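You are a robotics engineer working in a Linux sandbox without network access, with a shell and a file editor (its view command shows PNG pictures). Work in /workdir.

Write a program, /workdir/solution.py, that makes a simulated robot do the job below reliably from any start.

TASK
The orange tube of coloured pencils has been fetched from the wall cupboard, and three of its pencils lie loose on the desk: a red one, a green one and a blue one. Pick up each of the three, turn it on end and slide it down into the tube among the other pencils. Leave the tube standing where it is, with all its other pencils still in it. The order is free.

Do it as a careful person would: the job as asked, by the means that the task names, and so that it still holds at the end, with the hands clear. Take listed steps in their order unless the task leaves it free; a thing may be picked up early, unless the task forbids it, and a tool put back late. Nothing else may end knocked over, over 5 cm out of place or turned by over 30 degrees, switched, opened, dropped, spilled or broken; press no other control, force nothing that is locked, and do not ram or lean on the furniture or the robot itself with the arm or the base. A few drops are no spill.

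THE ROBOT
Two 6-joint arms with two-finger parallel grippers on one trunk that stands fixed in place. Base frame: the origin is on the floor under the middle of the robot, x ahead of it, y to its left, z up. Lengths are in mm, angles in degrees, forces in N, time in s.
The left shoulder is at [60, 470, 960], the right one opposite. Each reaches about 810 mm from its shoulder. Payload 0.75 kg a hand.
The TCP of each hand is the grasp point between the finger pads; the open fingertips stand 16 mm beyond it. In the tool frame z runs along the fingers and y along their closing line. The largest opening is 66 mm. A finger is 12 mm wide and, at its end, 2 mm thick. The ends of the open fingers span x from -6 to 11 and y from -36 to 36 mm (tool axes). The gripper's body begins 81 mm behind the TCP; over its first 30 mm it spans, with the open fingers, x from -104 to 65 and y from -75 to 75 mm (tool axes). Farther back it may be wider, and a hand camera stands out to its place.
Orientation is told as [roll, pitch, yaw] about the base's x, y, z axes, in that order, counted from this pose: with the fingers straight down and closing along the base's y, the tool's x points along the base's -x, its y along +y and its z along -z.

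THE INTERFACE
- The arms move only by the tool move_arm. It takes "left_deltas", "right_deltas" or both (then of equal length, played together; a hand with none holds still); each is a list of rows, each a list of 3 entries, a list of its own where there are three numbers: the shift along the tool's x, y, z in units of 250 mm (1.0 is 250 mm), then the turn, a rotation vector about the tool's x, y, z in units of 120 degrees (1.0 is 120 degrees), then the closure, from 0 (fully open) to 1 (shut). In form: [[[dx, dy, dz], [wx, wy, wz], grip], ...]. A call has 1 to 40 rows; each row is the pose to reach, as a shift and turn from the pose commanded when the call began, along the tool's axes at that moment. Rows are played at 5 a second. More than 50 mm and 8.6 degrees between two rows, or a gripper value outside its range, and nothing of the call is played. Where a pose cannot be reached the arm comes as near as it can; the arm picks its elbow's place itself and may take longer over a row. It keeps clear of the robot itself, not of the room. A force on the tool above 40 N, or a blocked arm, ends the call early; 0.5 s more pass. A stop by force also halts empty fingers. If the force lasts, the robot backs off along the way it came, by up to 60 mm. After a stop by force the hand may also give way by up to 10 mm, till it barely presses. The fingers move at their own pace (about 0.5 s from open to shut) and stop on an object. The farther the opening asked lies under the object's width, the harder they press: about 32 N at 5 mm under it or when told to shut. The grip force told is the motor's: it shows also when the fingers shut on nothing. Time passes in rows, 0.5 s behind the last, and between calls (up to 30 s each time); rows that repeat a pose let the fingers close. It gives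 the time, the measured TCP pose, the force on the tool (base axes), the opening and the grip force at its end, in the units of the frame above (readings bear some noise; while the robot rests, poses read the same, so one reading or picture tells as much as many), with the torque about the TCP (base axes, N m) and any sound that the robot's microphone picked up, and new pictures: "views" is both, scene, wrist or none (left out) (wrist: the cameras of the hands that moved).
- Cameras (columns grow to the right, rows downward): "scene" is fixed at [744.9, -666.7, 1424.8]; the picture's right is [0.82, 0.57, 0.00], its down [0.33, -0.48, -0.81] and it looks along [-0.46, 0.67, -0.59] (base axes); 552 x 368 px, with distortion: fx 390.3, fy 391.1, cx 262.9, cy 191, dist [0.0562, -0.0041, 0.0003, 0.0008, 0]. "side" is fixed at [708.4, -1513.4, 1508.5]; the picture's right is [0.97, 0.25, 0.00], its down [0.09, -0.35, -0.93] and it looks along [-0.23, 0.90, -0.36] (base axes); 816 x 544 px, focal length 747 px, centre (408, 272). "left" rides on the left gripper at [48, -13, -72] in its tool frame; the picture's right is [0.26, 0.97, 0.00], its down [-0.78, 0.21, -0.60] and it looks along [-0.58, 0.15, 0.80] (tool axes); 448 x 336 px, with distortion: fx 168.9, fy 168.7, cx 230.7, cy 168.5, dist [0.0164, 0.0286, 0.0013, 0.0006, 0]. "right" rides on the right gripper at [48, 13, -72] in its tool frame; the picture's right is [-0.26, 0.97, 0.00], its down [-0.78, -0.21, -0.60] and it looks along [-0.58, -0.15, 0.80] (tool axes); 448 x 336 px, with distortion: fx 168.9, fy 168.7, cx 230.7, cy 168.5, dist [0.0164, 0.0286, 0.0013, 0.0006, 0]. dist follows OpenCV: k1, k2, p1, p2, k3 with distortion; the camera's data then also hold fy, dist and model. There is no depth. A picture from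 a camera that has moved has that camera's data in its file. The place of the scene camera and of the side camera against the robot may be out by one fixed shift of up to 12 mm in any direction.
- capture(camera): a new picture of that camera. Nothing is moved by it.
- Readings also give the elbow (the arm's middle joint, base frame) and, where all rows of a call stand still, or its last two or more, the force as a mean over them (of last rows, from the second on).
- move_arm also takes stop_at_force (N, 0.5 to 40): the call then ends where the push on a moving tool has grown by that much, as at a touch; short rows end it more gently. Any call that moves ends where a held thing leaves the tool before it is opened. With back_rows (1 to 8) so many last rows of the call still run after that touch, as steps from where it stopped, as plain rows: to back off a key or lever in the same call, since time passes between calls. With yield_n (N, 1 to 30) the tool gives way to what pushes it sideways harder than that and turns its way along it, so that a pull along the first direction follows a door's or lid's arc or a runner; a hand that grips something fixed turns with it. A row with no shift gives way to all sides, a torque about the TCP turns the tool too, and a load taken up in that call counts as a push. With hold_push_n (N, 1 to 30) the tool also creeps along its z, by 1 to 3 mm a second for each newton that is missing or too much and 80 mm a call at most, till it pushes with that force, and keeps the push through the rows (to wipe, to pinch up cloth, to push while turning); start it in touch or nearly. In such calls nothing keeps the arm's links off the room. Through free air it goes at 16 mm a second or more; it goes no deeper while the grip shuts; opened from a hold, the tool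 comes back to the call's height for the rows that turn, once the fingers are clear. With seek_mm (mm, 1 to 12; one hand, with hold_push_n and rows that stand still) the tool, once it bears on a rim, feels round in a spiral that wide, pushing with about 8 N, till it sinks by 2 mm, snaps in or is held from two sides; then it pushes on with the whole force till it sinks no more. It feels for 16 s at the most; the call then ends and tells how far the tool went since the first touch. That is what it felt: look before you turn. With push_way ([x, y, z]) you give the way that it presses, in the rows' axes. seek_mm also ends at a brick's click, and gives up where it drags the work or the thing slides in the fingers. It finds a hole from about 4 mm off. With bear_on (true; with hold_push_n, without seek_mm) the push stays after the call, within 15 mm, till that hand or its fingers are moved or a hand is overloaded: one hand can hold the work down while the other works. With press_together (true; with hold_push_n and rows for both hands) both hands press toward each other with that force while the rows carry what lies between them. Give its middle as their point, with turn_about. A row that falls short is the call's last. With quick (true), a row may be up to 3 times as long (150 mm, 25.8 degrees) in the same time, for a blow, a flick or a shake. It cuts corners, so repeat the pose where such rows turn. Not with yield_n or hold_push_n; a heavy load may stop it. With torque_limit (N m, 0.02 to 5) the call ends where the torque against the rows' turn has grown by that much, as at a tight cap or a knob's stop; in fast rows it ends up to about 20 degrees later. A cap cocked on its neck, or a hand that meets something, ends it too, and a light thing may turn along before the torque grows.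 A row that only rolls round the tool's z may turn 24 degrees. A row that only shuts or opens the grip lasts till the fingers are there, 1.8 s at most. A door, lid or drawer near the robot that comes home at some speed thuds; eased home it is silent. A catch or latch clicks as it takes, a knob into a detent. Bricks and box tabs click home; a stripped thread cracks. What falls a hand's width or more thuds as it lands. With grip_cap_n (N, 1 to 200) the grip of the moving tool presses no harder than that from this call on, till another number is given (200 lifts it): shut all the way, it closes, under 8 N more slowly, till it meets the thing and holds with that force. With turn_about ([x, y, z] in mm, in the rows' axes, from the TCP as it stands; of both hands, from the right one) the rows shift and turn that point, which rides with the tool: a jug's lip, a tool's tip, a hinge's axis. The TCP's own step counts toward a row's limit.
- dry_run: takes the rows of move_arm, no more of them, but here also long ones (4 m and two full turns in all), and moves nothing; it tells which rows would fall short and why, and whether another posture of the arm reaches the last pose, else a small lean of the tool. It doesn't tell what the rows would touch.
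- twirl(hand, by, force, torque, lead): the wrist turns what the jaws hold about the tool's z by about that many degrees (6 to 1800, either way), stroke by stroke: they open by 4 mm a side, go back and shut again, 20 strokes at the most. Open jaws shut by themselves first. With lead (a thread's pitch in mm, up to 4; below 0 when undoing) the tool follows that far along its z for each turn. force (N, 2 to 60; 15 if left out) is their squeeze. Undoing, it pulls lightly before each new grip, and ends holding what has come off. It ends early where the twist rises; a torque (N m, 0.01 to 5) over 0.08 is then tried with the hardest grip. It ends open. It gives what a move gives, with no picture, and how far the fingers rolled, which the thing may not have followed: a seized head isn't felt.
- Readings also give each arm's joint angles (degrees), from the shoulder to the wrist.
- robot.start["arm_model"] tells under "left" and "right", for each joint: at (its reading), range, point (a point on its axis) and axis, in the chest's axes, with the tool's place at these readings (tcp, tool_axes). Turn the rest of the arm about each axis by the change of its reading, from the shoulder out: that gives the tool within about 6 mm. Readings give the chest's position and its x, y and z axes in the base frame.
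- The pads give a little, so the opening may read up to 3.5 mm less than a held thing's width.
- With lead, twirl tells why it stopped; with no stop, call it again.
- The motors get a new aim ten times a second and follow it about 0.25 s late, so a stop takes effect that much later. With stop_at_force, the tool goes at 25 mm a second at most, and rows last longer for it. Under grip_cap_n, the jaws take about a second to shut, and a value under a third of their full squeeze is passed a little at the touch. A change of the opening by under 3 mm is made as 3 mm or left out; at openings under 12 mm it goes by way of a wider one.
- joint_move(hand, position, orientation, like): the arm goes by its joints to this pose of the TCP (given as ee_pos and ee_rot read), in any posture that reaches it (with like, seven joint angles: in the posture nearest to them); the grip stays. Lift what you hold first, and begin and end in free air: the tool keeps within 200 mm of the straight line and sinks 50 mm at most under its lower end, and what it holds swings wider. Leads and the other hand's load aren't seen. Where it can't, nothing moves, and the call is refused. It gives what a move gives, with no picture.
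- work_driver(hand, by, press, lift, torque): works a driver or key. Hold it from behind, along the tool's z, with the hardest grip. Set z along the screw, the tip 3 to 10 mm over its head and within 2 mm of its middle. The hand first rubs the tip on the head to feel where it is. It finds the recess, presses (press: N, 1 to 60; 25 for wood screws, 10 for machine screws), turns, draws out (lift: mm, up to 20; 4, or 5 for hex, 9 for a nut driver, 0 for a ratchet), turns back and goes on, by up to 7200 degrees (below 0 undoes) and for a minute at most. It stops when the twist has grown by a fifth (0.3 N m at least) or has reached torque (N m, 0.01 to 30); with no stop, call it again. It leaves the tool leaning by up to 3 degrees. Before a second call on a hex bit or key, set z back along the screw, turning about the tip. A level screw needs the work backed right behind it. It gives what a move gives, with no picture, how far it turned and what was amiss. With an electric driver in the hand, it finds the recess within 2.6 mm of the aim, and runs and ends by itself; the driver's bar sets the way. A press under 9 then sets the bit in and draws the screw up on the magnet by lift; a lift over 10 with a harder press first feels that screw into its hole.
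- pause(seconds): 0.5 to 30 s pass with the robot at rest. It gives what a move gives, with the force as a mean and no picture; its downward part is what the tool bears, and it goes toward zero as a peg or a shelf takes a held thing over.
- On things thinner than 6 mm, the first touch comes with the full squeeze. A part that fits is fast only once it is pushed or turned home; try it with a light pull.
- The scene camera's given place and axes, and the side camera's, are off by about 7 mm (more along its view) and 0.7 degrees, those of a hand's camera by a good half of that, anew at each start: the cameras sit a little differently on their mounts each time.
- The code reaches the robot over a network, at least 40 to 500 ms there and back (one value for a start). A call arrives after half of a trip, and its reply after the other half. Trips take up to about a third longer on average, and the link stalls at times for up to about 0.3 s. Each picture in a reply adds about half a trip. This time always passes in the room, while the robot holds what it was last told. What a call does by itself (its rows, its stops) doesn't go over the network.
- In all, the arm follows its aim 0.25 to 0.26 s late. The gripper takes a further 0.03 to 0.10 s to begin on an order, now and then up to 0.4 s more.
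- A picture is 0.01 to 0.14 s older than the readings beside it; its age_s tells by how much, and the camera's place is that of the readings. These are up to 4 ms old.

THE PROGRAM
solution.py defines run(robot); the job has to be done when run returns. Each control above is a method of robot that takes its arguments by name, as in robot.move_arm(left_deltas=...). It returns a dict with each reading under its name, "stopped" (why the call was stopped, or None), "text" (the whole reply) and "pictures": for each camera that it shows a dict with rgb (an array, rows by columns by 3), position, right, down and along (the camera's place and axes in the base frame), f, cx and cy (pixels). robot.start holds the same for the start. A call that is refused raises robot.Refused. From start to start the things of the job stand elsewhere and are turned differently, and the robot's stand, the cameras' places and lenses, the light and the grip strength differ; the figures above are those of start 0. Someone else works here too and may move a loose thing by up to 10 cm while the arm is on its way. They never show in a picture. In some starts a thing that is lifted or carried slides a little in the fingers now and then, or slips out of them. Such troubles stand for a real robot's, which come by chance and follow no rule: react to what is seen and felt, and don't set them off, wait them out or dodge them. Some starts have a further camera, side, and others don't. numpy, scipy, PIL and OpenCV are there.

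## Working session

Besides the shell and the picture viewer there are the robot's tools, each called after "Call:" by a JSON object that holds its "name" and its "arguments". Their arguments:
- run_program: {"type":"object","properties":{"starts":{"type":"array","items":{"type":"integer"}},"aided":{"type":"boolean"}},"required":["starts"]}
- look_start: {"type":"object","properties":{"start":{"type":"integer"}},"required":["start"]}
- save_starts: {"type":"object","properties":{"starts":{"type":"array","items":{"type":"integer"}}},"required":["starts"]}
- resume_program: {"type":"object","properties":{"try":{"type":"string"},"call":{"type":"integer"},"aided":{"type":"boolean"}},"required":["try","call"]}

Start 0 reads:
time_s: 0.0
left_ee_pos: [276.8, 87.6, 1101.4]
left_ee_rot: [0.6, 0.4, -0.1]
left_ft_force: [-0.2, 0.7, 0.1]
left_torque: [-0.02, 0.03, -0.03]
left_width: 66.0
left_grasp_force: 0.1
left_joint angles: [60.4, 18.6, 0.0, 56.8, 0.1, 105.4, 60.3]
left_elbow: [134.8, 337.9, 1225.0]
right_ee_pos: [259.4, -129.6, 1138.3]
right_ee_rot: [-0.6, 0.3, 0.1]
right_ft_force: [-0.5, -0.4, 0.3]
right_torque: [-0.05, 0.05, -0.01]
right_width: 66.0
right_grasp_force: 0.0
right_joint angles: [59.6, 10.2, 0.0, 61.7, 0.0, 108.8, 59.5]
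right_elbow: [115.8, -374.1, 1245.2]
chest position: [0.1, -0.2, 960.0]
chest axes: [[1.0, 0.0, 0.0], [0.0, 1.0, 0.0], [0.0, 0.0, 1.0]]
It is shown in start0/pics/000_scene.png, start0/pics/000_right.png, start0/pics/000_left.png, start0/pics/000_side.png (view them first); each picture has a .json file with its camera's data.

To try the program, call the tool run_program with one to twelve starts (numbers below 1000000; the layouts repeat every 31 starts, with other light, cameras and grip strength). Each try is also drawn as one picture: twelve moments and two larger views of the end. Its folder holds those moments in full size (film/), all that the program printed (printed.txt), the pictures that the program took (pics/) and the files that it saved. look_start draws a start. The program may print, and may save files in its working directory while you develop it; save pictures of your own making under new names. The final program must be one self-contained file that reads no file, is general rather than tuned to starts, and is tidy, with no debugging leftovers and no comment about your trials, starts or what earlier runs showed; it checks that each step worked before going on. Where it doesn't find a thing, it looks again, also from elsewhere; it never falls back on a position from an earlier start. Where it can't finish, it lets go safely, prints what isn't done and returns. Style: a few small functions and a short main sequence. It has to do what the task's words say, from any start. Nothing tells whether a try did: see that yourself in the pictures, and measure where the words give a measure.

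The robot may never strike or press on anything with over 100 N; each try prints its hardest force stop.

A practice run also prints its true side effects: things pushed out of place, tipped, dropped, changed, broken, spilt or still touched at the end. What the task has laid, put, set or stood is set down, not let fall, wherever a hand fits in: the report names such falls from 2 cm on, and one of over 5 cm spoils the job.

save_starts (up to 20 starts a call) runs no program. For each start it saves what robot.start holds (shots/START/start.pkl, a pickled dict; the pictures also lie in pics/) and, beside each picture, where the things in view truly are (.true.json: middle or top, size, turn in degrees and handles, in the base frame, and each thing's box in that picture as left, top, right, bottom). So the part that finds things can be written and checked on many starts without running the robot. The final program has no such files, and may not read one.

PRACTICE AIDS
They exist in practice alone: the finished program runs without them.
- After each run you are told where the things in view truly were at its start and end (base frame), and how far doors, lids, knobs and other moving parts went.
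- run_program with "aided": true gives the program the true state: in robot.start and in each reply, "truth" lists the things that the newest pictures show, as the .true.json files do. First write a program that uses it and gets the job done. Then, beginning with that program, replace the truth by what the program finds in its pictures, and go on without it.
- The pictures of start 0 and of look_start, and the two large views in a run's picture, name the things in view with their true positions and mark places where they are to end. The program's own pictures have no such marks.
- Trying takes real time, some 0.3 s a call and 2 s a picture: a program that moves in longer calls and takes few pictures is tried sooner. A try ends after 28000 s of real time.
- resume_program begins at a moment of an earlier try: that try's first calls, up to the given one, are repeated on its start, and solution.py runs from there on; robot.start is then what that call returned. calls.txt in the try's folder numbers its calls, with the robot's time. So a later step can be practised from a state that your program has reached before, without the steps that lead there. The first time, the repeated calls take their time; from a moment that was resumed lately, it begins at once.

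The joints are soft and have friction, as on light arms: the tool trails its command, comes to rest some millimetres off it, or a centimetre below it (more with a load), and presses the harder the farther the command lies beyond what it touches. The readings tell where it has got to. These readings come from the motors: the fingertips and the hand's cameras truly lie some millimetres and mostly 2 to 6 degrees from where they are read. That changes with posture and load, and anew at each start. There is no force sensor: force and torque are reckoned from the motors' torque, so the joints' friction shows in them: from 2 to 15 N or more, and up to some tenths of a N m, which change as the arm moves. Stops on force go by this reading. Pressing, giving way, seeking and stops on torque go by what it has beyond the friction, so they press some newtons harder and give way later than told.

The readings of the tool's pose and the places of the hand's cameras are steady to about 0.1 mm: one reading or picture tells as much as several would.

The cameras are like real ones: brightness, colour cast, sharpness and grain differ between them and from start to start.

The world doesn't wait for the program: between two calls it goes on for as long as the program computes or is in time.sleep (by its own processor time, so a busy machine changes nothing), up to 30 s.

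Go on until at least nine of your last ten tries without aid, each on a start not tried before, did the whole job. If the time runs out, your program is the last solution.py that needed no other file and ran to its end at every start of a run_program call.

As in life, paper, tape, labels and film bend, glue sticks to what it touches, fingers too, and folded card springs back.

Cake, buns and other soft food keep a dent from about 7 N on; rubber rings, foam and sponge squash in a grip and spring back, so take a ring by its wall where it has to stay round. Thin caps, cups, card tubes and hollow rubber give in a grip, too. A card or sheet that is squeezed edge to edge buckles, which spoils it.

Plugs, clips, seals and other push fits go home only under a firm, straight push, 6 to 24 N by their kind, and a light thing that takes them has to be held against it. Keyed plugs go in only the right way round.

```bash
cd /workdir && ls -laR . | head -50 && for f in start0/pics/*.json; do echo $f; cat $f; echo; done; nproc; free -g; python3 -V
```

```text
.:
total 16
drwxr-xr-x  4 agent agent 4096 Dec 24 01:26 .
drwxr-xr-x 22 root  root  4096 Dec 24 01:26 ..
drwxr-xr-x  2 agent agent 4096 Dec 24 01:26 pics
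drwxr-xr-x  3 agent agent 4096 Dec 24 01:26 start0

./pics:
total 8
drwxr-xr-x 2 agent agent 4096 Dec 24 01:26 .
drwxr-xr-x 4 agent agent 4096 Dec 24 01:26 ..

./start0:
total 12
drwxr-xr-x 3 agent agent 4096 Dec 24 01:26 .
drwxr-xr-x 4 agent agent 4096 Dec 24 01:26 ..
drwxr-xr-x 2 agent agent 4096 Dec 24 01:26 pics

./start0/pics:
total 1256
drwxr-xr-x 2 agent agent   4096 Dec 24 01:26 .
drwxr-xr-x 3 agent agent   4096 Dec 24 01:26 ..
-rw-r--r-- 1 agent agent    271 Jan  1  1970 000_left.json
-rw-r--r-- 1 agent agent 214040 Jan  1  1970 000_left.png
-rw-r--r-- 1 agent agent    270 Jan  1  1970 000_right.json
-rw-r--r-- 1 agent agent 188272 Jan  1  1970 000_right.png
-rw-r--r-- 1 agent agent    273 Jan  1  1970 000_scene.json
-rw-r--r-- 1 agent agent 291475 Jan  1  1970 000_scene.png
-rw-r--r-- 1 agent agent    196 Jan  1  1970 000_side.json
-rw-r--r-- 1 agent agent 558653 Jan  1  1970 000_side.png
start0/pics/000_left.json
{"position": [229.0, 73.7, 1174.0], "right": [-0.2547, 0.9669, 0.0117], "down": [0.7794, 0.1982, 0.5943], "along": [0.5724, 0.1605, -0.8041], "f": 168.9, "cx": 230.7, "cy": 168.5, "fy": 168.7, "dist": [0.0164, 0.0286, 0.0013, 0.0006, 0], "model": "radial", "age_s": 0.04}
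start0/pics/000_right.json
{"position": [212.1, -115.9, 1210.2], "right": [0.2545, 0.967, -0.011], "down": [0.779, -0.1982, 0.5949], "along": [0.573, -0.16, -0.8038], "f": 168.9, "cx": 230.7, "cy": 168.5, "fy": 168.7, "dist": [0.0164, 0.0286, 0.0013, 0.0006, 0], "model": "radial", "age_s": 0.025}
start0/pics/000_scene.json
{"position": [744.9, -666.7, 1424.8], "right": [0.8226, 0.5687, 0.0], "down": [0.3345, -0.4838, -0.8088], "along": [-0.4599, 0.6653, -0.5881], "f": 390.3, "cx": 262.9, "cy": 191.0, "fy": 391.1, "dist": [0.0562, -0.0041, 0.0003, 0.0008, 0], "model": "radial", "age_s": 0.04}
start0/pics/000_side.json
{"position": [708.4, -1513.4, 1508.5], "right": [0.9682, 0.2503, 0.0], "down": [0.0904, -0.3495, -0.9326], "along": [-0.2334, 0.9029, -0.361], "f": 747.3, "cx": 408.0, "cy": 272.0, "age_s": 0.022}
2
               total        used        free      shared  buff/cache   available
Mem:               3           0           3           0           0           3
Swap:              0           0           0
Python 3.13.15
```

View /workdir/start0/pics/000_scene.png

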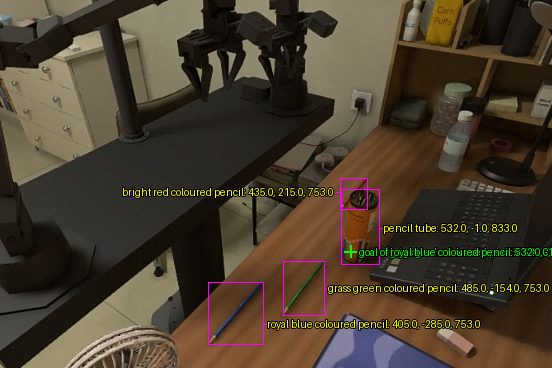

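View /workdir/start0/pics/000_right.png

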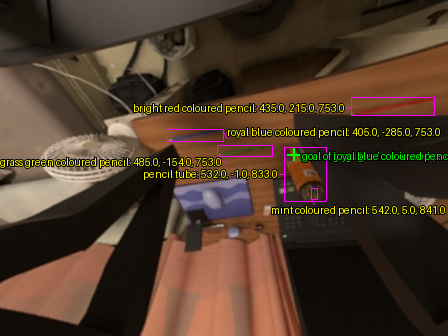

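View /workdir/start0/pics/000_left.png

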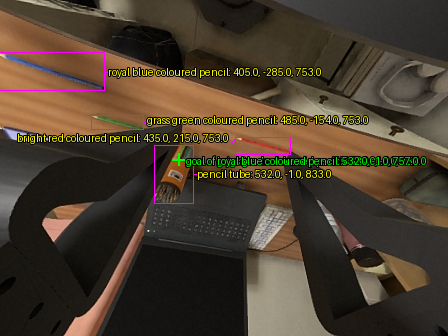

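View /workdir/start0/pics/000_side.png

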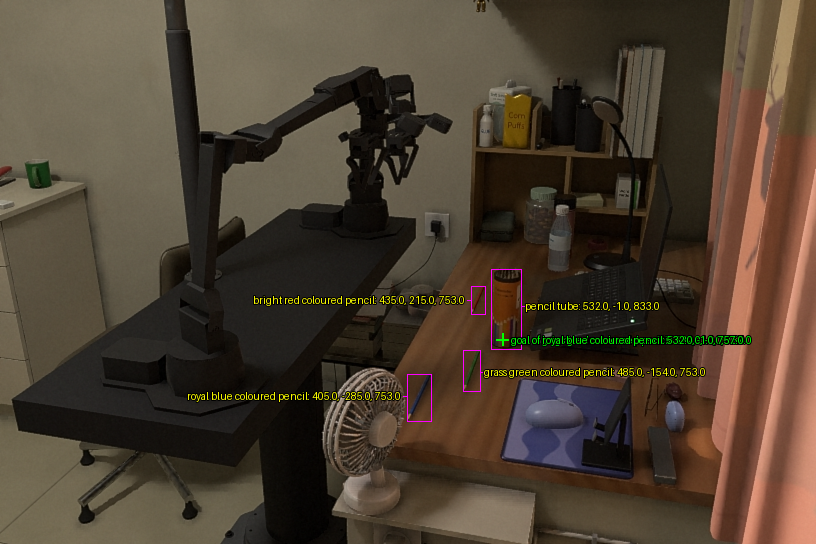

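Call:
{"name": "save_starts", "arguments": {"starts": [0,1,2,3,4,5,6,7,8,9,10,11,12,13,14,15,16,17,18,19]}}

```text
shots/0: start.pkl, pics/000_scene.true.json, pics/000_right.true.json, pics/000_left.true.json, pics/000_side.true.json
shots/1: start.pkl, pics/000_scene.true.json, pics/000_right.true.json, pics/000_left.true.json, pics/000_side.true.json
shots/2: start.pkl, pics/000_scene.true.json, pics/000_right.true.json, pics/000_left.true.json, pics/000_side.true.json
shots/3: start.pkl, pics/000_scene.true.json, pics/000_right.true.json, pics/000_left.true.json, pics/000_side.true.json
shots/4: start.pkl, pics/000_scene.true.json, pics/000_right.true.json, pics/000_left.true.json, pics/000_side.true.json
shots/5: start.pkl, pics/000_scene.true.json, pics/000_right.true.json, pics/000_left.true.json, pics/000_side.true.json
shots/6: start.pkl, pics/000_scene.true.json, pics/000_right.true.json, pics/000_left.true.json, pics/000_side.true.json
shots/7: start.pkl, pics/000_scene.true.json, pics/000_right.true.json, pics/000_left.true.json, pics/000_side.true.json
shots/8: start.pkl, pics/000_scene.true.json, pics/000_right.true.json, pics/000_left.true.json, pics/000_side.true.json
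shots/9: start.pkl, pics/000_scene.true.json, pics/000_right.true.json, pics/000_left.true.json, pics/000_side.true.json
shots/10: start.pkl, pics/000_scene.true.json, pics/000_right.true.json, pics/000_left.true.json, pics/000_side.true.json
shots/11: start.pkl, pics/000_scene.true.json, pics/000_right.true.json, pics/000_left.true.json, pics/000_side.true.json
shots/12: start.pkl, pics/000_scene.true.json, pics/000_right.true.json, pics/000_left.true.json, pics/000_side.true.json
shots/13: start.pkl, pics/000_scene.true.json, pics/000_right.true.json, pics/000_left.true.json, pics/000_side.true.json
shots/14: start.pkl, pics/000_scene.true.json, pics/000_right.true.json, pics/000_left.true.json, pics/000_side.true.json
shots/15: start.pkl, pics/000_scene.true.json, pics/000_right.true.json, pics/000_left.true.json, pics/000_side.true.json
shots/16: start.pkl, pics/000_scene.true.json, pics/000_right.true.json, pics/000_left.true.json, pics/000_side.true.json
shots/17: start.pkl, pics/000_scene.true.json, pics/000_right.true.json, pics/000_left.true.json, pics/000_side.true.json
shots/18: start.pkl, pics/000_scene.true.json, pics/000_right.true.json, pics/000_left.true.json, pics/000_side.true.json
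shots/19: start.pkl, pics/000_scene.true.json, pics/000_right.true.json, pics/000_left.true.json, pics/000_side.true.json
```

```bash
cd /workdir && ls shots/0 shots/0/pics && for f in shots/0/pics/*.true.json; do echo $f; cat $f; echo; done; python3 -c "
import pickle
d=pickle.load(open('shots/0/start.pkl','rb'))
for k,v in d.items():
    if k=='pictures':
        for c,p in v.items(): print(c,{a:(b if a!='rgb' else b.shape) for a,b in p.items()})
    else: print(k,':',v)
"
```

```text
shots/0:
pics
start.pkl

shots/0/pics:
000_left.json
000_left.png
000_left.true.json
000_right.json
000_right.png
000_right.true.json
000_scene.json
000_scene.png
000_scene.true.json
000_side.json
000_side.png
000_side.true.json
shots/0/pics/000_left.true.json
{"time_s": 0.0, "things": [{"name": "bright red coloured pencil", "centre": [435.0, 215.0, 753.0], "size": [7.0, 8.0, 175.0], "yaw": 90.0, "tilt": 90, "foot_top_z": [750.0, 757.0], "box": [235, 137, 290, 154]}, {"name": "pencil tube", "centre": [532.0, -1.0, 833.0], "size": [58.0, 58.0, 166.0], "yaw": 119.0, "tilt": 0, "foot_top_z": [750.0, 916.0], "box": [154, 145, 193, 203]}, {"name": "grass green coloured pencil", "centre": [485.0, -154.0, 753.0], "size": [7.0, 8.0, 174.0], "yaw": 90.0, "tilt": 90, "foot_top_z": [750.0, 757.0], "box": [91, 115, 143, 129]}, {"name": "royal blue coloured pencil", "centre": [405.0, -285.0, 753.0], "size": [7.0, 8.0, 175.0], "yaw": 90.0, "tilt": 90, "foot_top_z": [750.0, 757.0], "box": [-6, 52, 104, 90]}, {"name": "mint coloured pencil", "centre": [542.0, 5.0, 841.0], "size": [7.0, 8.0, 174.0], "yaw": 29.0, "tilt": 0, "foot_top_z": [754.0, 928.0]}]}
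shots/0/pics/000_right.true.json
{"time_s": 0.0, "things": [{"name": "bright red coloured pencil", "centre": [435.0, 215.0, 753.0], "size": [7.0, 8.0, 175.0], "yaw": 90.0, "tilt": 90, "foot_top_z": [750.0, 757.0], "box": [351, 97, 434, 115]}, {"name": "pencil tube", "centre": [532.0, -1.0, 833.0], "size": [58.0, 58.0, 166.0], "yaw": 119.0, "tilt": 0, "foot_top_z": [750.0, 916.0], "box": [284, 147, 326, 201]}, {"name": "grass green coloured pencil", "centre": [485.0, -154.0, 753.0], "size": [7.0, 8.0, 174.0], "yaw": 90.0, "tilt": 90, "foot_top_z": [750.0, 757.0], "box": [217, 145, 272, 156]}, {"name": "royal blue coloured pencil", "centre": [405.0, -285.0, 753.0], "size": [7.0, 8.0, 175.0], "yaw": 90.0, "tilt": 90, "foot_top_z": [750.0, 757.0], "box": [167, 129, 223, 141]}, {"name": "mint coloured pencil", "centre": [542.0, 5.0, 841.0], "size": [7.0, 8.0, 174.0], "yaw": 29.0, "tilt": 0, "foot_top_z": [754.0, 928.0], "box": [311, 188, 317, 199]}]}
shots/0/pics/000_scene.true.json
{"time_s": 0.0, "things": [{"name": "bright red coloured pencil", "centre": [435.0, 215.0, 753.0], "size": [7.0, 8.0, 175.0], "yaw": 90.0, "tilt": 90, "foot_top_z": [750.0, 757.0], "box": [340, 178, 367, 209]}, {"name": "pencil tube", "centre": [532.0, -1.0, 833.0], "size": [58.0, 58.0, 166.0], "yaw": 119.0, "tilt": 0, "foot_top_z": [750.0, 916.0], "box": [341, 189, 379, 264]}, {"name": "grass green coloured pencil", "centre": [485.0, -154.0, 753.0], "size": [7.0, 8.0, 174.0], "yaw": 90.0, "tilt": 90, "foot_top_z": [750.0, 757.0], "box": [283, 261, 324, 315]}, {"name": "royal blue coloured pencil", "centre": [405.0, -285.0, 753.0], "size": [7.0, 8.0, 175.0], "yaw": 90.0, "tilt": 90, "foot_top_z": [750.0, 757.0], "box": [208, 282, 263, 344]}, {"name": "mint coloured pencil", "centre": [542.0, 5.0,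 841.0], "size": [7.0, 8.0, 174.0], "yaw": 29.0, "tilt": 0, "foot_top_z": [754.0, 928.0]}]}
shots/0/pics/000_side.true.json
{"time_s": 0.0, "things": [{"name": "bright red coloured pencil", "centre": [435.0, 215.0, 753.0], "size": [7.0, 8.0, 175.0], "yaw": 90.0, "tilt": 90, "foot_top_z": [750.0, 757.0], "box": [471, 286, 485, 314]}, {"name": "pencil tube", "centre": [532.0, -1.0, 833.0], "size": [58.0, 58.0, 166.0], "yaw": 119.0, "tilt": 0, "foot_top_z": [750.0, 916.0], "box": [491, 269, 521, 349]}, {"name": "grass green coloured pencil", "centre": [485.0, -154.0, 753.0], "size": [7.0, 8.0, 174.0], "yaw": 90.0, "tilt": 90, "foot_top_z": [750.0, 757.0], "box": [463, 350, 480, 391]}, {"name": "royal blue coloured pencil", "centre": [405.0, -285.0, 753.0], "size": [7.0, 8.0, 175.0], "yaw": 90.0, "tilt": 90, "foot_top_z": [750.0, 757.0], "box": [407, 374, 431, 421]}, {"name": "mint coloured pencil", "centre": [542.0, 5.0, 841.0], "size": [7.0, 8.0, 174.0], "yaw": 29.0, "tilt": 0, "foot_top_z": [754.0, 928.0]}]}
stopped : None
text : time_s: 0.0
left_ee_pos: [276.8, 87.6, 1101.4]
left_ee_rot: [0.6, 0.4, -0.1]
left_ft_force: [-0.2, 0.7, 0.1]
left_torque: [-0.02, 0.03, -0.03]
left_width: 66.0
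left_grasp_force: 0.1
left_joint angles: [60.4, 18.6, 0.0, 56.8, 0.1, 105.4, 60.3]
left_elbow: [134.8, 337.9, 1225.0]
right_ee_pos: [259.4, -129.6, 1138.3]
right_ee_rot: [-0.6, 0.3, 0.1]
right_ft_force: [-0.5, -0.4, 0.3]
right_torque: [-0.05, 0.05, -0.01]
right_width: 66.0
right_grasp_force: 0.0
right_joint angles: [59.6, 10.2, 0.0, 61.7, 0.0, 108.8, 59.5]
right_elbow: [115.8, -374.1, 1245.2]
chest position: [0.1, -0.2, 960.0]
chest axes: [[1.0, 0.0, 0.0], [0.0, 1.0, 0.0], [0.0, 0.0, 1.0]]
time_s : 0.0
left_ee_pos : [276.8, 87.6, 1101.4]
left_ee_rot : [0.6, 0.4, -0.1]
left_ft_force : [-0.2, 0.7, 0.1]
left_torque : [-0.02, 0.03, -0.03]
left_width : 66.0
left_grasp_force : 0.1
left_joint angles : [60.4, 18.6, 0.0, 56.8, 0.1, 105.4, 60.3]
left_elbow : [134.8, 337.9, 1225.0]
right_ee_pos : [259.4, -129.6, 1138.3]
right_ee_rot : [-0.6, 0.3, 0.1]
right_ft_force : [-0.5, -0.4, 0.3]
right_torque : [-0.05, 0.05, -0.01]
right_width : 66.0
right_grasp_force : 0.0
right_joint angles : [59.6, 10.2, 0.0, 61.7, 0.0, 108.8, 59.5]
right_elbow : [115.8, -374.1, 1245.2]
chest position : [0.1, -0.2, 960.0]
chest axes : [[1.0, 0.0, 0.0], [0.0, 1.0, 0.0], [0.0, 0.0, 1.0]]
scene {'position': array([ 744.9, -666.7, 1424.8]), 'right': array([0.8226, 0.5687, 0.    ]), 'down': array([ 0.3345, -0.4838, -0.8088]), 'along': array([-0.4599,  0.6653, -0.5881]), 'f': 390.3, 'cx': 262.9, 'cy': 191.0, 'fy': 391.1, 'dist': array([ 0.0562, -0.0041,  0.0003,  0.0008,  0.    ]), 'model': 'radial', 'age_s': 0.04, 'rgb': (368, 552, 3)}
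right {'position': array([ 212.1, -115.9, 1210.2]), 'right': array([ 0.2545,  0.967 , -0.011 ]), 'down': array([ 0.779 , -0.1982,  0.5949]), 'along': array([ 0.573 , -0.16  , -0.8038]), 'f': 168.9, 'cx': 230.7, 'cy': 168.5, 'fy': 168.7, 'dist': array([0.0164, 0.0286, 0.0013, 0.0006, 0.    ]), 'model': 'radial', 'age_s': 0.025, 'rgb': (336, 448, 3)}
left {'position': array([ 229. ,   73.7, 1174. ]), 'right': array([-0.2547,  0.9669,  0.0117]), 'down': array([0.7794, 0.1982, 0.5943]), 'along': array([ 0.5724,  0.1605, -0.8041]), 'f': 168.9, 'cx': 230.7, 'cy': 168.5, 'fy': 168.7, 'dist': array([0.0164, 0.0286, 0.0013, 0.0006, 0.    ]), 'model': 'radial', 'age_s': 0.04, 'rgb': (336, 448, 3)}
side {'position': array([  708.4, -1513.4,  1508.5]), 'right': array([0.9682, 0.2503, 0.    ]), 'down': array([ 0.0904, -0.3495, -0.9326]), 'along': array([-0.2334,  0.9029, -0.361 ]), 'f': 747.3, 'cx': 408.0, 'cy': 272.0, 'age_s': 0.022, 'rgb': (544, 816, 3)}
arm_model : {'left': {'at': [60.43, 18.58, 0.0, 56.78, 0.06, 105.36, 60.29], 'range': [[-175.0, 175.0], [-104.0, 70.0], [0.0, 0.0], [2.0, 178.0], [-175.0, 175.0], [-105.0, 126.0], [-175.0, 175.0]], 'point': [[60.0, 470.0, -48.1], [60.0, 470.0, 0.0], [60.0, 470.0, 0.0], [135.0, 337.8, 265.4], [230.5, 169.5, 315.9], [278.2, 85.3, 341.2], [277.5, 86.4, 236.5]], 'axis': [[0.0, 0.0, -1.0], [0.8698, 0.4934, 0.0], [0.0, 0.0, 0.0], [0.8698, 0.4934, 0.0], [-0.4774, 0.8416, -0.2527], [0.8699, 0.4932, -0.0009], [0.0071, -0.0105, 0.9999]], 'slides': [False, False, False, False, False, False, False], 'tcp': [276.9, 87.4, 141.5], 'tool_axes': [[-1.0, 0.002, 0.0063], [0.002, 0.9999, 0.0105], [-0.0063, 0.0105, -0.9999]]}, 'right': {'at': [59.64, 10.2, 0.0, 61.66, 0.01, 108.79, 59.54], 'range': [[-175.0, 175.0], [-104.0, 70.0], [0.0, 0.0], [2.0, 178.0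], [-175.0, 175.0], [-105.0, 126.0], [-175.0, 175.0]], 'point': [[60.0, -470.0, -48.0], [60.0, -470.0, 0.0], [60.0, -470.0, 0.0], [116.5, -373.6, 284.7], [212.6, -209.6, 347.0], [260.6, -127.6, 378.1], [260.0, -128.6, 273.3]], 'axis': [[0.0, 0.0, 1.0], [-0.8629, 0.5055, 0.0], [0.0, 0.0, 0.0], [-0.8629, 0.5055, 0.0], [0.4803, 0.82, 0.3113], [-0.8629, 0.5054, 0.0002], [-0.0059, -0.0098, -0.9999]], 'slides': [False, False, False, False, False, False, False], 'tcp': [259.5, -129.5, 178.4], 'tool_axes': [[-1.0, -0.0009, 0.0052], [-0.001, 1.0, -0.0098], [-0.0051, -0.0098, -0.9999]]}}
```

Call:
{"name": "save_starts", "arguments": {"starts": [20,21,22,23,24,25,26,27,28,29,30,31,32,33,34,35,36,37,38,39]}}

```text
shots/20: start.pkl, pics/000_scene.true.json, pics/000_right.true.json, pics/000_left.true.json, pics/000_side.true.json
shots/21: start.pkl, pics/000_scene.true.json, pics/000_right.true.json, pics/000_left.true.json, pics/000_side.true.json
shots/22: start.pkl, pics/000_scene.true.json, pics/000_right.true.json, pics/000_left.true.json, pics/000_side.true.json
shots/23: start.pkl, pics/000_scene.true.json, pics/000_right.true.json, pics/000_left.true.json, pics/000_side.true.json
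shots/24: start.pkl, pics/000_scene.true.json, pics/000_right.true.json, pics/000_left.true.json, pics/000_side.true.json
shots/25: start.pkl, pics/000_scene.true.json, pics/000_right.true.json, pics/000_left.true.json, pics/000_side.true.json
shots/26: start.pkl, pics/000_scene.true.json, pics/000_right.true.json, pics/000_left.true.json, pics/000_side.true.json
shots/27: start.pkl, pics/000_scene.true.json, pics/000_right.true.json, pics/000_left.true.json, pics/000_side.true.json
shots/28: start.pkl, pics/000_scene.true.json, pics/000_right.true.json, pics/000_left.true.json, pics/000_side.true.json
shots/29: start.pkl, pics/000_scene.true.json, pics/000_right.true.json, pics/000_left.true.json, pics/000_side.true.json
shots/30: start.pkl, pics/000_scene.true.json, pics/000_right.true.json, pics/000_left.true.json, pics/000_side.true.json
shots/31: start.pkl, pics/000_scene.true.json, pics/000_right.true.json, pics/000_left.true.json, pics/000_side.true.json
shots/32: start.pkl, pics/000_scene.true.json, pics/000_right.true.json, pics/000_left.true.json, pics/000_side.true.json
shots/33: start.pkl, pics/000_scene.true.json, pics/000_right.true.json, pics/000_left.true.json, pics/000_side.true.json
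shots/34: start.pkl, pics/000_scene.true.json, pics/000_right.true.json, pics/000_left.true.json, pics/000_side.true.json
shots/35: start.pkl, pics/000_scene.true.json, pics/000_right.true.json, pics/000_left.true.json, pics/000_side.true.json
shots/36: start.pkl, pics/000_scene.true.json, pics/000_right.true.json, pics/000_left.true.json, pics/000_side.true.json
shots/37: start.pkl, pics/000_scene.true.json, pics/000_right.true.json, pics/000_left.true.json, pics/000_side.true.json
shots/38: start.pkl, pics/000_scene.true.json, pics/000_right.true.json, pics/000_left.true.json, pics/000_side.true.json
shots/39: start.pkl, pics/000_scene.true.json, pics/000_right.true.json, pics/000_left.true.json, pics/000_side.true.json
```

```bash
cd /workdir && cat > summ.py <<'E'
import json,glob,pickle,os
for s in sorted(int(x) for x in os.listdir('shots')):
    T={}
    for f in glob.glob(f'shots/{s}/pics/*.true.json'):
        for t in json.load(open(f))['things']: T[t['name']]=t
    d=pickle.load(open(f'shots/{s}/start.pkl','rb'))
    print(s,list(d['pictures']), d['pictures']['scene']['position'], d['pictures']['scene']['f'],d['pictures']['left']['f'],d['pictures']['left']['rgb'].shape, d['chest position'], d['left_ee_pos'], d['right_ee_pos'])
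    for n,t in sorted(T.items()): print('    ',n,t['centre'],t['size'],t['yaw'],t['tilt'],t['foot_top_z'])
E
python3 summ.py
```

```text
0 ['scene', 'right', 'left', 'side'] [ 744.9 -666.7 1424.8] 390.3 168.9 (336, 448, 3) [0.1, -0.2, 960.0] [276.8, 87.6, 1101.4] [259.4, -129.6, 1138.3]
     bright red coloured pencil [435.0, 215.0, 753.0] [7.0, 8.0, 175.0] 90.0 90 [750.0, 757.0]
     grass green coloured pencil [485.0, -154.0, 753.0] [7.0, 8.0, 174.0] 90.0 90 [750.0, 757.0]
     mint coloured pencil [542.0, 5.0, 841.0] [7.0, 8.0, 174.0] 29.0 0 [754.0, 928.0]
     pencil tube [532.0, -1.0, 833.0] [58.0, 58.0, 166.0] 119.0 0 [750.0, 916.0]
     royal blue coloured pencil [405.0, -285.0, 753.0] [7.0, 8.0, 175.0] 90.0 90 [750.0, 757.0]
1 ['scene', 'right', 'left', 'side'] [ 622.7 -640.2 1500.6] 376.6 168.9 (336, 448, 3) [-0.0, -0.1, 960.1] [284.0, 61.9, 1101.4] [299.3, -190.1, 1102.6]
     black coloured pencil [375.0, 5.0, 840.0] [7.0, 8.0, 171.0] -110.0 0 [754.0, 925.0]
     bright orange coloured pencil [389.0, 45.0, 840.0] [7.0, 8.0, 173.0] 70.0 0 [754.0, 927.0]
     bright red coloured pencil [385.0, 215.0, 753.0] [7.0, 8.0, 175.0] 90.0 90 [750.0, 757.0]
     dark brown coloured pencil [368.0, 9.0, 841.0] [7.0, 8.0, 174.0] -132.0 0 [754.0, 928.0]
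     dark green coloured pencil [388.0, 35.0, 840.0] [7.0, 8.0, 173.0] 59.0 0 [754.0, 927.0]
     dark purple coloured pencil [361.0, 24.0, 840.0] [7.0, 8.0, 173.0] -177.0 0 [754.0, 927.0]
     grass green coloured pencil [435.0, -154.0, 753.0] [7.0, 8.0, 174.0] 90.0 90 [750.0, 757.0]
     lemon yellow coloured pencil [381.0, 46.0, 839.0] [7.0, 8.0, 170.0] 93.0 0 [754.0, 924.0]
     light pink coloured pencil [363.0, 16.0, 839.0] [7.0, 8.0, 170.0] -155.0 0 [754.0, 924.0]
     lilac coloured pencil [372.0, 31.0, 841.0] [7.0, 8.0, 174.0] 149.0 0 [754.0, 928.0]
     navy blue coloured pencil [379.0, 36.0, 839.0] [7.0, 8.0, 170.0] 104.0 0 [754.0, 924.0]
     ochre coloured pencil [376.0, 15.0, 841.0] [7.0, 8.0, 175.0] -121.0 0 [754.0, 929.0]
     peach coloured pencil [371.0, 22.0, 840.0] [7.0, 8.0, 171.0] -166.0 0 [754.0, 925.0]
     pencil tube [382.0, 25.0, 833.0] [58.0, 58.0, 166.0] 104.0 0 [750.0, 916.0]
     royal blue coloured pencil [355.0, -285.0, 753.0] [7.0, 8.0, 175.0] 90.0 90 [750.0, 757.0]
     teal coloured pencil [366.0, 39.0, 840.0] [7.0, 8.0, 171.0] 138.0 0 [754.0, 925.0]
2 ['scene', 'right', 'left', 'side'] [ 787.2  395.7 1532.2] 456.7 168.9 (336, 448, 3) [-0.1, -0.2, 960.1] [281.0, 72.9, 1101.7] [314.7, -162.4, 1102.1]
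     beige coloured pencil [318.0, 87.0, 841.0] [7.0, 8.0, 175.0] 131.0 0 [754.0, 929.0]
     bright orange coloured pencil [311.0, 73.0, 840.0] [7.0, 8.0, 173.0] 176.0 0 [754.0, 927.0]
     bright red coloured pencil [385.0, 215.0, 753.0] [7.0, 8.0, 175.0] 90.0 90 [750.0, 757.0]
     dark green coloured pencil [321.0, 74.0, 840.0] [7.0, 8.0, 173.0] 165.0 0 [754.0, 927.0]
     dark purple coloured pencil [339.0, 51.0, 840.0] [7.0, 8.0, 173.0] -72.0 0 [754.0, 927.0]
     grass green coloured pencil [435.0, -154.0, 753.0] [7.0, 8.0, 174.0] 90.0 90 [750.0, 757.0]
     lemon yellow coloured pencil [312.0, 64.0, 839.0] [7.0, 8.0, 170.0] -162.0 0 [754.0, 924.0]
     lilac coloured pencil [329.0, 60.0, 841.0] [7.0, 8.0, 174.0] -105.0 0 [754.0, 928.0]
     lime green coloured pencil [325.0, 91.0, 840.0] [7.0, 8.0, 171.0] 108.0 0 [754.0, 925.0]
     mint coloured pencil [326.0, 81.0, 841.0] [7.0, 8.0, 174.0] 120.0 0 [754.0, 928.0]
     navy blue coloured pencil [322.0, 65.0, 839.0] [7.0, 8.0, 170.0] -150.0 0 [754.0, 924.0]
     ochre coloured pencil [343.0, 68.0, 841.0] [7.0, 8.0, 175.0] -15.0 0 [754.0, 929.0]
     pencil tube [332.0, 71.0, 833.0] [58.0, 58.0, 166.0] -151.0 0 [750.0, 916.0]
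     royal blue coloured pencil [355.0, -285.0, 753.0] [7.0, 8.0, 175.0] 90.0 90 [750.0, 757.0]
     sky blue coloured pencil [334.0, 92.0, 841.0] [7.0, 8.0, 174.0] 86.0 0 [754.0, 928.0]
     teal coloured pencil [322.0, 52.0, 840.0] [7.0, 8.0, 171.0] -117.0 0 [754.0, 925.0]
3 ['scene', 'right', 'left', 'side'] [ 791.2 -409.  1632.7] 450.0 168.9 (336, 448, 3) [0.1, -0.1, 959.9] [259.8, 130.1, 1102.7] [272.6, -99.5, 1131.7]
     bright orange coloured pencil [545.0, 186.0, 840.0] [7.0, 8.0, 173.0] 30.0 0 [754.0, 927.0]
     bright red coloured pencil [435.0, 215.0, 753.0] [7.0, 8.0, 175.0] 90.0 90 [750.0, 757.0]
     grass green coloured pencil [485.0, -154.0, 753.0] [7.0, 8.0, 174.0] 90.0 90 [750.0, 757.0]
     lilac coloured pencil [523.0, 186.0, 841.0] [7.0, 8.0, 174.0] 109.0 0 [754.0, 928.0]
     pencil tube [527.0, 175.0, 833.0] [58.0, 58.0, 166.0] 64.0 0 [750.0, 916.0]
     royal blue coloured pencil [405.0, -285.0, 753.0] [7.0, 8.0, 175.0] 90.0 90 [750.0, 757.0]
4 ['scene', 'right', 'left', 'side'] [ 567.  -683.7 1507.6] 326.7 168.9 (336, 448, 3) [0.0, 0.1, 960.0] [262.7, 123.9, 1102.2] [275.0, -92.1, 1102.0]
     black coloured pencil [375.0, 194.0, 840.0] [7.0, 8.0, 171.0] -42.0 0 [754.0, 925.0]
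     bright orange coloured pencil [343.0, 222.0, 840.0] [7.0, 8.0, 173.0] 138.0 0 [754.0, 927.0]
     bright red coloured pencil [435.0, 215.0, 753.0] [7.0, 8.0, 175.0] 90.0 90 [750.0, 757.0]
     dark brown coloured pencil [368.0, 189.0, 841.0] [7.0, 8.0, 174.0] -65.0 0 [754.0, 928.0]
     dark green coloured pencil [352.0, 217.0, 840.0] [7.0, 8.0, 173.0] 127.0 0 [754.0, 927.0]
     dark purple coloured pencil [352.0, 188.0, 840.0] [7.0, 8.0, 173.0] -110.0 0 [754.0, 927.0]
     grass green coloured pencil [485.0, -154.0, 753.0] [7.0, 8.0, 174.0] 90.0 90 [750.0, 757.0]
     lemon yellow coloured pencil [339.0, 215.0, 839.0] [7.0, 8.0, 170.0] 160.0 0 [754.0, 924.0]
     light pink coloured pencil [360.0, 187.0, 839.0] [7.0, 8.0, 170.0] -87.0 0 [754.0, 924.0]
     lilac coloured pencil [350.0, 201.0, 841.0] [7.0, 8.0, 174.0] -143.0 0 [754.0, 928.0]
     navy blue coloured pencil [347.0, 210.0, 839.0] [7.0, 8.0, 170.0] 172.0 0 [754.0, 924.0]
     ochre coloured pencil [366.0, 199.0, 841.0] [7.0, 8.0, 175.0] -53.0 0 [754.0, 929.0]
     peach coloured pencil [357.0, 196.0, 840.0] [7.0, 8.0, 171.0] -98.0 0 [754.0, 925.0]
     pencil tube [359.0, 208.0, 833.0] [58.0, 58.0, 166.0] 172.0 0 [750.0, 916.0]
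     royal blue coloured pencil [405.0, -285.0, 753.0] [7.0, 8.0, 175.0] 90.0 90 [750.0, 757.0]
     teal coloured pencil [340.0, 199.0, 840.0] [7.0, 8.0, 171.0] -155.0 0 [754.0, 925.0]
5 ['scene', 'right', 'left', 'side'] [ 722.6  416.8 1655.4] 453.8 168.9 (336, 448, 3) [-0.0, -0.0, 960.1] [273.4, 96.6, 1101.4] [277.2, -84.6, 1102.5]
     beige coloured pencil [490.0, 104.0, 841.0] [7.0, 8.0, 175.0] -136.0 0 [754.0, 929.0]
     bright orange coloured pencil [504.0, 98.0, 840.0] [7.0, 8.0, 173.0] -91.0 0 [754.0, 927.0]
     bright red coloured pencil [435.0, 265.0, 753.0] [7.0, 8.0, 175.0] 90.0 90 [750.0, 757.0]
     dark green coloured pencil [502.0, 107.0, 840.0] [7.0, 8.0, 173.0] -102.0 0 [754.0, 927.0]
     grass green coloured pencil [485.0, -104.0, 753.0] [7.0, 8.0, 174.0] 90.0 90 [750.0, 757.0]
     grey coloured pencil [497.0, 139.0, 841.0] [7.0, 8.0, 175.0] 111.0 0 [754.0, 929.0]
     lemon yellow coloured pencil [513.0, 99.0, 839.0] [7.0, 8.0, 170.0] -69.0 0 [754.0, 924.0]
     lilac coloured pencil [517.0, 116.0, 841.0] [7.0, 8.0, 174.0] -12.0 0 [754.0, 928.0]
     lime green coloured pencil [485.0, 111.0, 840.0] [7.0, 8.0, 171.0] -159.0 0 [754.0, 925.0]
     magenta coloured pencil [499.0, 129.0, 840.0] [7.0, 8.0, 173.0] 123.0 0 [754.0, 927.0]
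     mint coloured pencil [495.0, 113.0, 841.0] [7.0, 8.0, 174.0] -147.0 0 [754.0, 928.0]
     ochre coloured pencil [508.0, 130.0, 841.0] [7.0, 8.0, 175.0] 78.0 0 [754.0, 929.0]
     peach coloured pencil [515.0, 125.0, 840.0] [7.0, 8.0, 171.0] 33.0 0 [754.0, 925.0]
     pencil tube [505.0, 119.0, 833.0] [58.0, 58.0, 166.0] -58.0 0 [750.0, 916.0]
     royal blue coloured pencil [405.0, -235.0, 753.0] [7.0, 8.0, 175.0] 90.0 90 [750.0, 757.0]
     sky blue coloured pencil [484.0, 119.0, 841.0] [7.0, 8.0, 174.0] 179.0 0 [754.0, 928.0]
6 ['scene', 'right', 'left', 'side'] [ 823.8 -873.  1715. ] 507.4 168.9 (336, 448, 3) [-0.0, -0.2, 960.0] [271.6, 102.1, 1102.5] [310.0, -171.7, 1127.1]
     bright red coloured pencil [435.0, 215.0, 753.0] [7.0, 8.0, 175.0] 90.0 90 [750.0, 757.0]
     dark green coloured pencil [466.0, -6.0, 840.0] [7.0, 8.0, 173.0] -3.0 0 [754.0, 927.0]
     grass green coloured pencil [485.0, -154.0, 753.0] [7.0, 8.0, 174.0] 90.0 90 [750.0, 757.0]
     lemon yellow coloured pencil [472.0, 6.0, 839.0] [7.0, 8.0, 170.0] 31.0 0 [754.0, 924.0]
     pencil tube [454.0, -5.0, 833.0] [58.0, 58.0, 166.0] 42.0 0 [750.0, 916.0]
     royal blue coloured pencil [405.0, -285.0, 753.0] [7.0, 8.0, 175.0] 90.0 90 [750.0, 757.0]
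     teal coloured pencil [459.0, 16.0, 840.0] [7.0, 8.0, 171.0] 76.0 0 [754.0, 925.0]
7 ['scene', 'right', 'left', 'side'] [ 881.5  423.5 1485.2] 466.3 168.9 (336, 448, 3) [0.0, -0.1, 960.1] [284.1, 59.3, 1101.9] [260.0, -127.8, 1130.2]
     beige coloured pencil [485.0, -19.0, 841.0] [7.0, 8.0, 175.0] -127.0 0 [754.0, 929.0]
     bright orange coloured pencil [501.0, -23.0, 840.0] [7.0, 8.0, 173.0] -82.0 0 [754.0, 927.0]
     bright red coloured pencil [435.0, 215.0, 753.0] [7.0, 8.0, 175.0] 90.0 90 [750.0, 757.0]
     dark green coloured pencil [497.0, -14.0, 840.0] [7.0, 8.0, 173.0] -93.0 0 [754.0, 927.0]
     grass green coloured pencil [485.0, -154.0, 753.0] [7.0, 8.0, 174.0] 90.0 90 [750.0, 757.0]
     grey coloured pencil [487.0, 16.0, 841.0] [7.0, 8.0, 175.0] 121.0 0 [754.0, 929.0]
     lilac coloured pencil [510.0, -3.0, 841.0] [7.0, 8.0, 174.0] -3.0 0 [754.0, 928.0]
     lime green coloured pencil [480.0, -13.0, 840.0] [7.0, 8.0, 171.0] -149.0 0 [754.0, 925.0]
     magenta coloured pencil [490.0, 7.0, 840.0] [7.0, 8.0, 173.0] 132.0 0 [754.0, 927.0]
     mint coloured pencil [489.0, -10.0, 841.0] [7.0, 8.0, 174.0] -138.0 0 [754.0, 928.0]
     navy blue coloured pencil [506.0, -11.0, 839.0] [7.0, 8.0, 170.0] -48.0 0 [754.0, 924.0]
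     ochre coloured pencil [499.0, 10.0, 841.0] [7.0, 8.0, 175.0] 87.0 0 [754.0, 929.0]
     peach coloured pencil [507.0, 6.0, 840.0] [7.0, 8.0, 171.0] 42.0 0 [754.0, 925.0]
     pencil tube [498.0, -2.0, 833.0] [58.0, 58.0, 166.0] -48.0 0 [750.0, 916.0]
     royal blue coloured pencil [405.0, -285.0, 753.0] [7.0, 8.0, 175.0] 90.0 90 [750.0, 757.0]
     sky blue coloured pencil [477.0, -5.0, 841.0] [7.0, 8.0, 174.0] -172.0 0 [754.0, 928.0]
8 ['scene', 'right', 'left', 'side'] [ 643.9  380.8 1686.8] 481.5 168.9 (336, 448, 3) [-0.1, -0.1, 960.1] [263.2, 123.0, 1101.7] [264.8, -119.0, 1101.9]
     beige coloured pencil [497.0, 211.0, 841.0] [7.0, 8.0, 175.0] -144.0 0 [754.0, 929.0]
     bright orange coloured pencil [511.0, 202.0, 840.0] [7.0, 8.0, 173.0] -99.0 0 [754.0, 927.0]
     bright red coloured pencil [435.0, 215.0, 753.0] [7.0, 8.0, 175.0] 90.0 90 [750.0, 757.0]
     dark green coloured pencil [510.0, 212.0, 840.0] [7.0, 8.0, 173.0] -110.0 0 [754.0, 927.0]
     grass green coloured pencil [485.0, -154.0, 753.0] [7.0, 8.0, 174.0] 90.0 90 [750.0, 757.0]
     grey coloured pencil [509.0, 244.0, 841.0] [7.0, 8.0, 175.0] 103.0 0 [754.0, 929.0]
     lemon yellow coloured pencil [519.0, 202.0, 839.0] [7.0, 8.0, 170.0] -77.0 0 [754.0, 924.0]
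     light brown coloured pencil [503.0, 227.0, 839.0] [7.0, 8.0, 170.0] 160.0 0 [754.0, 924.0]
     lime green coloured pencil [493.0, 218.0, 840.0] [7.0, 8.0, 171.0] -167.0 0 [754.0, 925.0]
     magenta coloured pencil [509.0, 234.0, 840.0] [7.0, 8.0, 173.0] 115.0 0 [754.0, 927.0]
     mint coloured pencil [503.0, 218.0, 841.0] [7.0, 8.0, 174.0] -155.0 0 [754.0, 928.0]
     navy blue coloured pencil [519.0, 212.0, 839.0] [7.0, 8.0, 170.0] -65.0 0 [754.0, 924.0]
     pencil tube [514.0, 223.0, 833.0] [58.0, 58.0, 166.0] -66.0 0 [750.0, 916.0]
     royal blue coloured pencil [405.0, -285.0, 753.0] [7.0, 8.0, 175.0] 90.0 90 [750.0, 757.0]
     sky blue coloured pencil [493.0, 226.0, 841.0] [7.0, 8.0, 174.0] 171.0 0 [754.0, 928.0]
     white coloured pencil [502.0, 240.0, 840.0] [7.0, 8.0, 173.0] 126.0 0 [754.0, 927.0]
9 ['scene', 'right', 'left', 'side'] [  678.7 -1038.6  1578.6] 507.4 168.9 (336, 448, 3) [-0.1, 0.1, 960.1] [282.6, 65.1, 1100.7] [305.9, -179.0, 1102.7]
     beige coloured pencil [525.0, 11.0, 841.0] [7.0, 8.0, 175.0] 75.0 0 [754.0, 929.0]
     bright red coloured pencil [435.0, 215.0, 753.0] [7.0, 8.0, 175.0] 90.0 90 [750.0, 757.0]Traceback (most recent call last):
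  File "/workdir/summ.py", line 8, in <module>
    for n,t in sorted(T.items()): print('    ',n,t['centre'],t['size'],t['yaw'],t['tilt'],t['foot_top_z'])
                                                             ~^^^^^^^^
KeyError: 'size'
```

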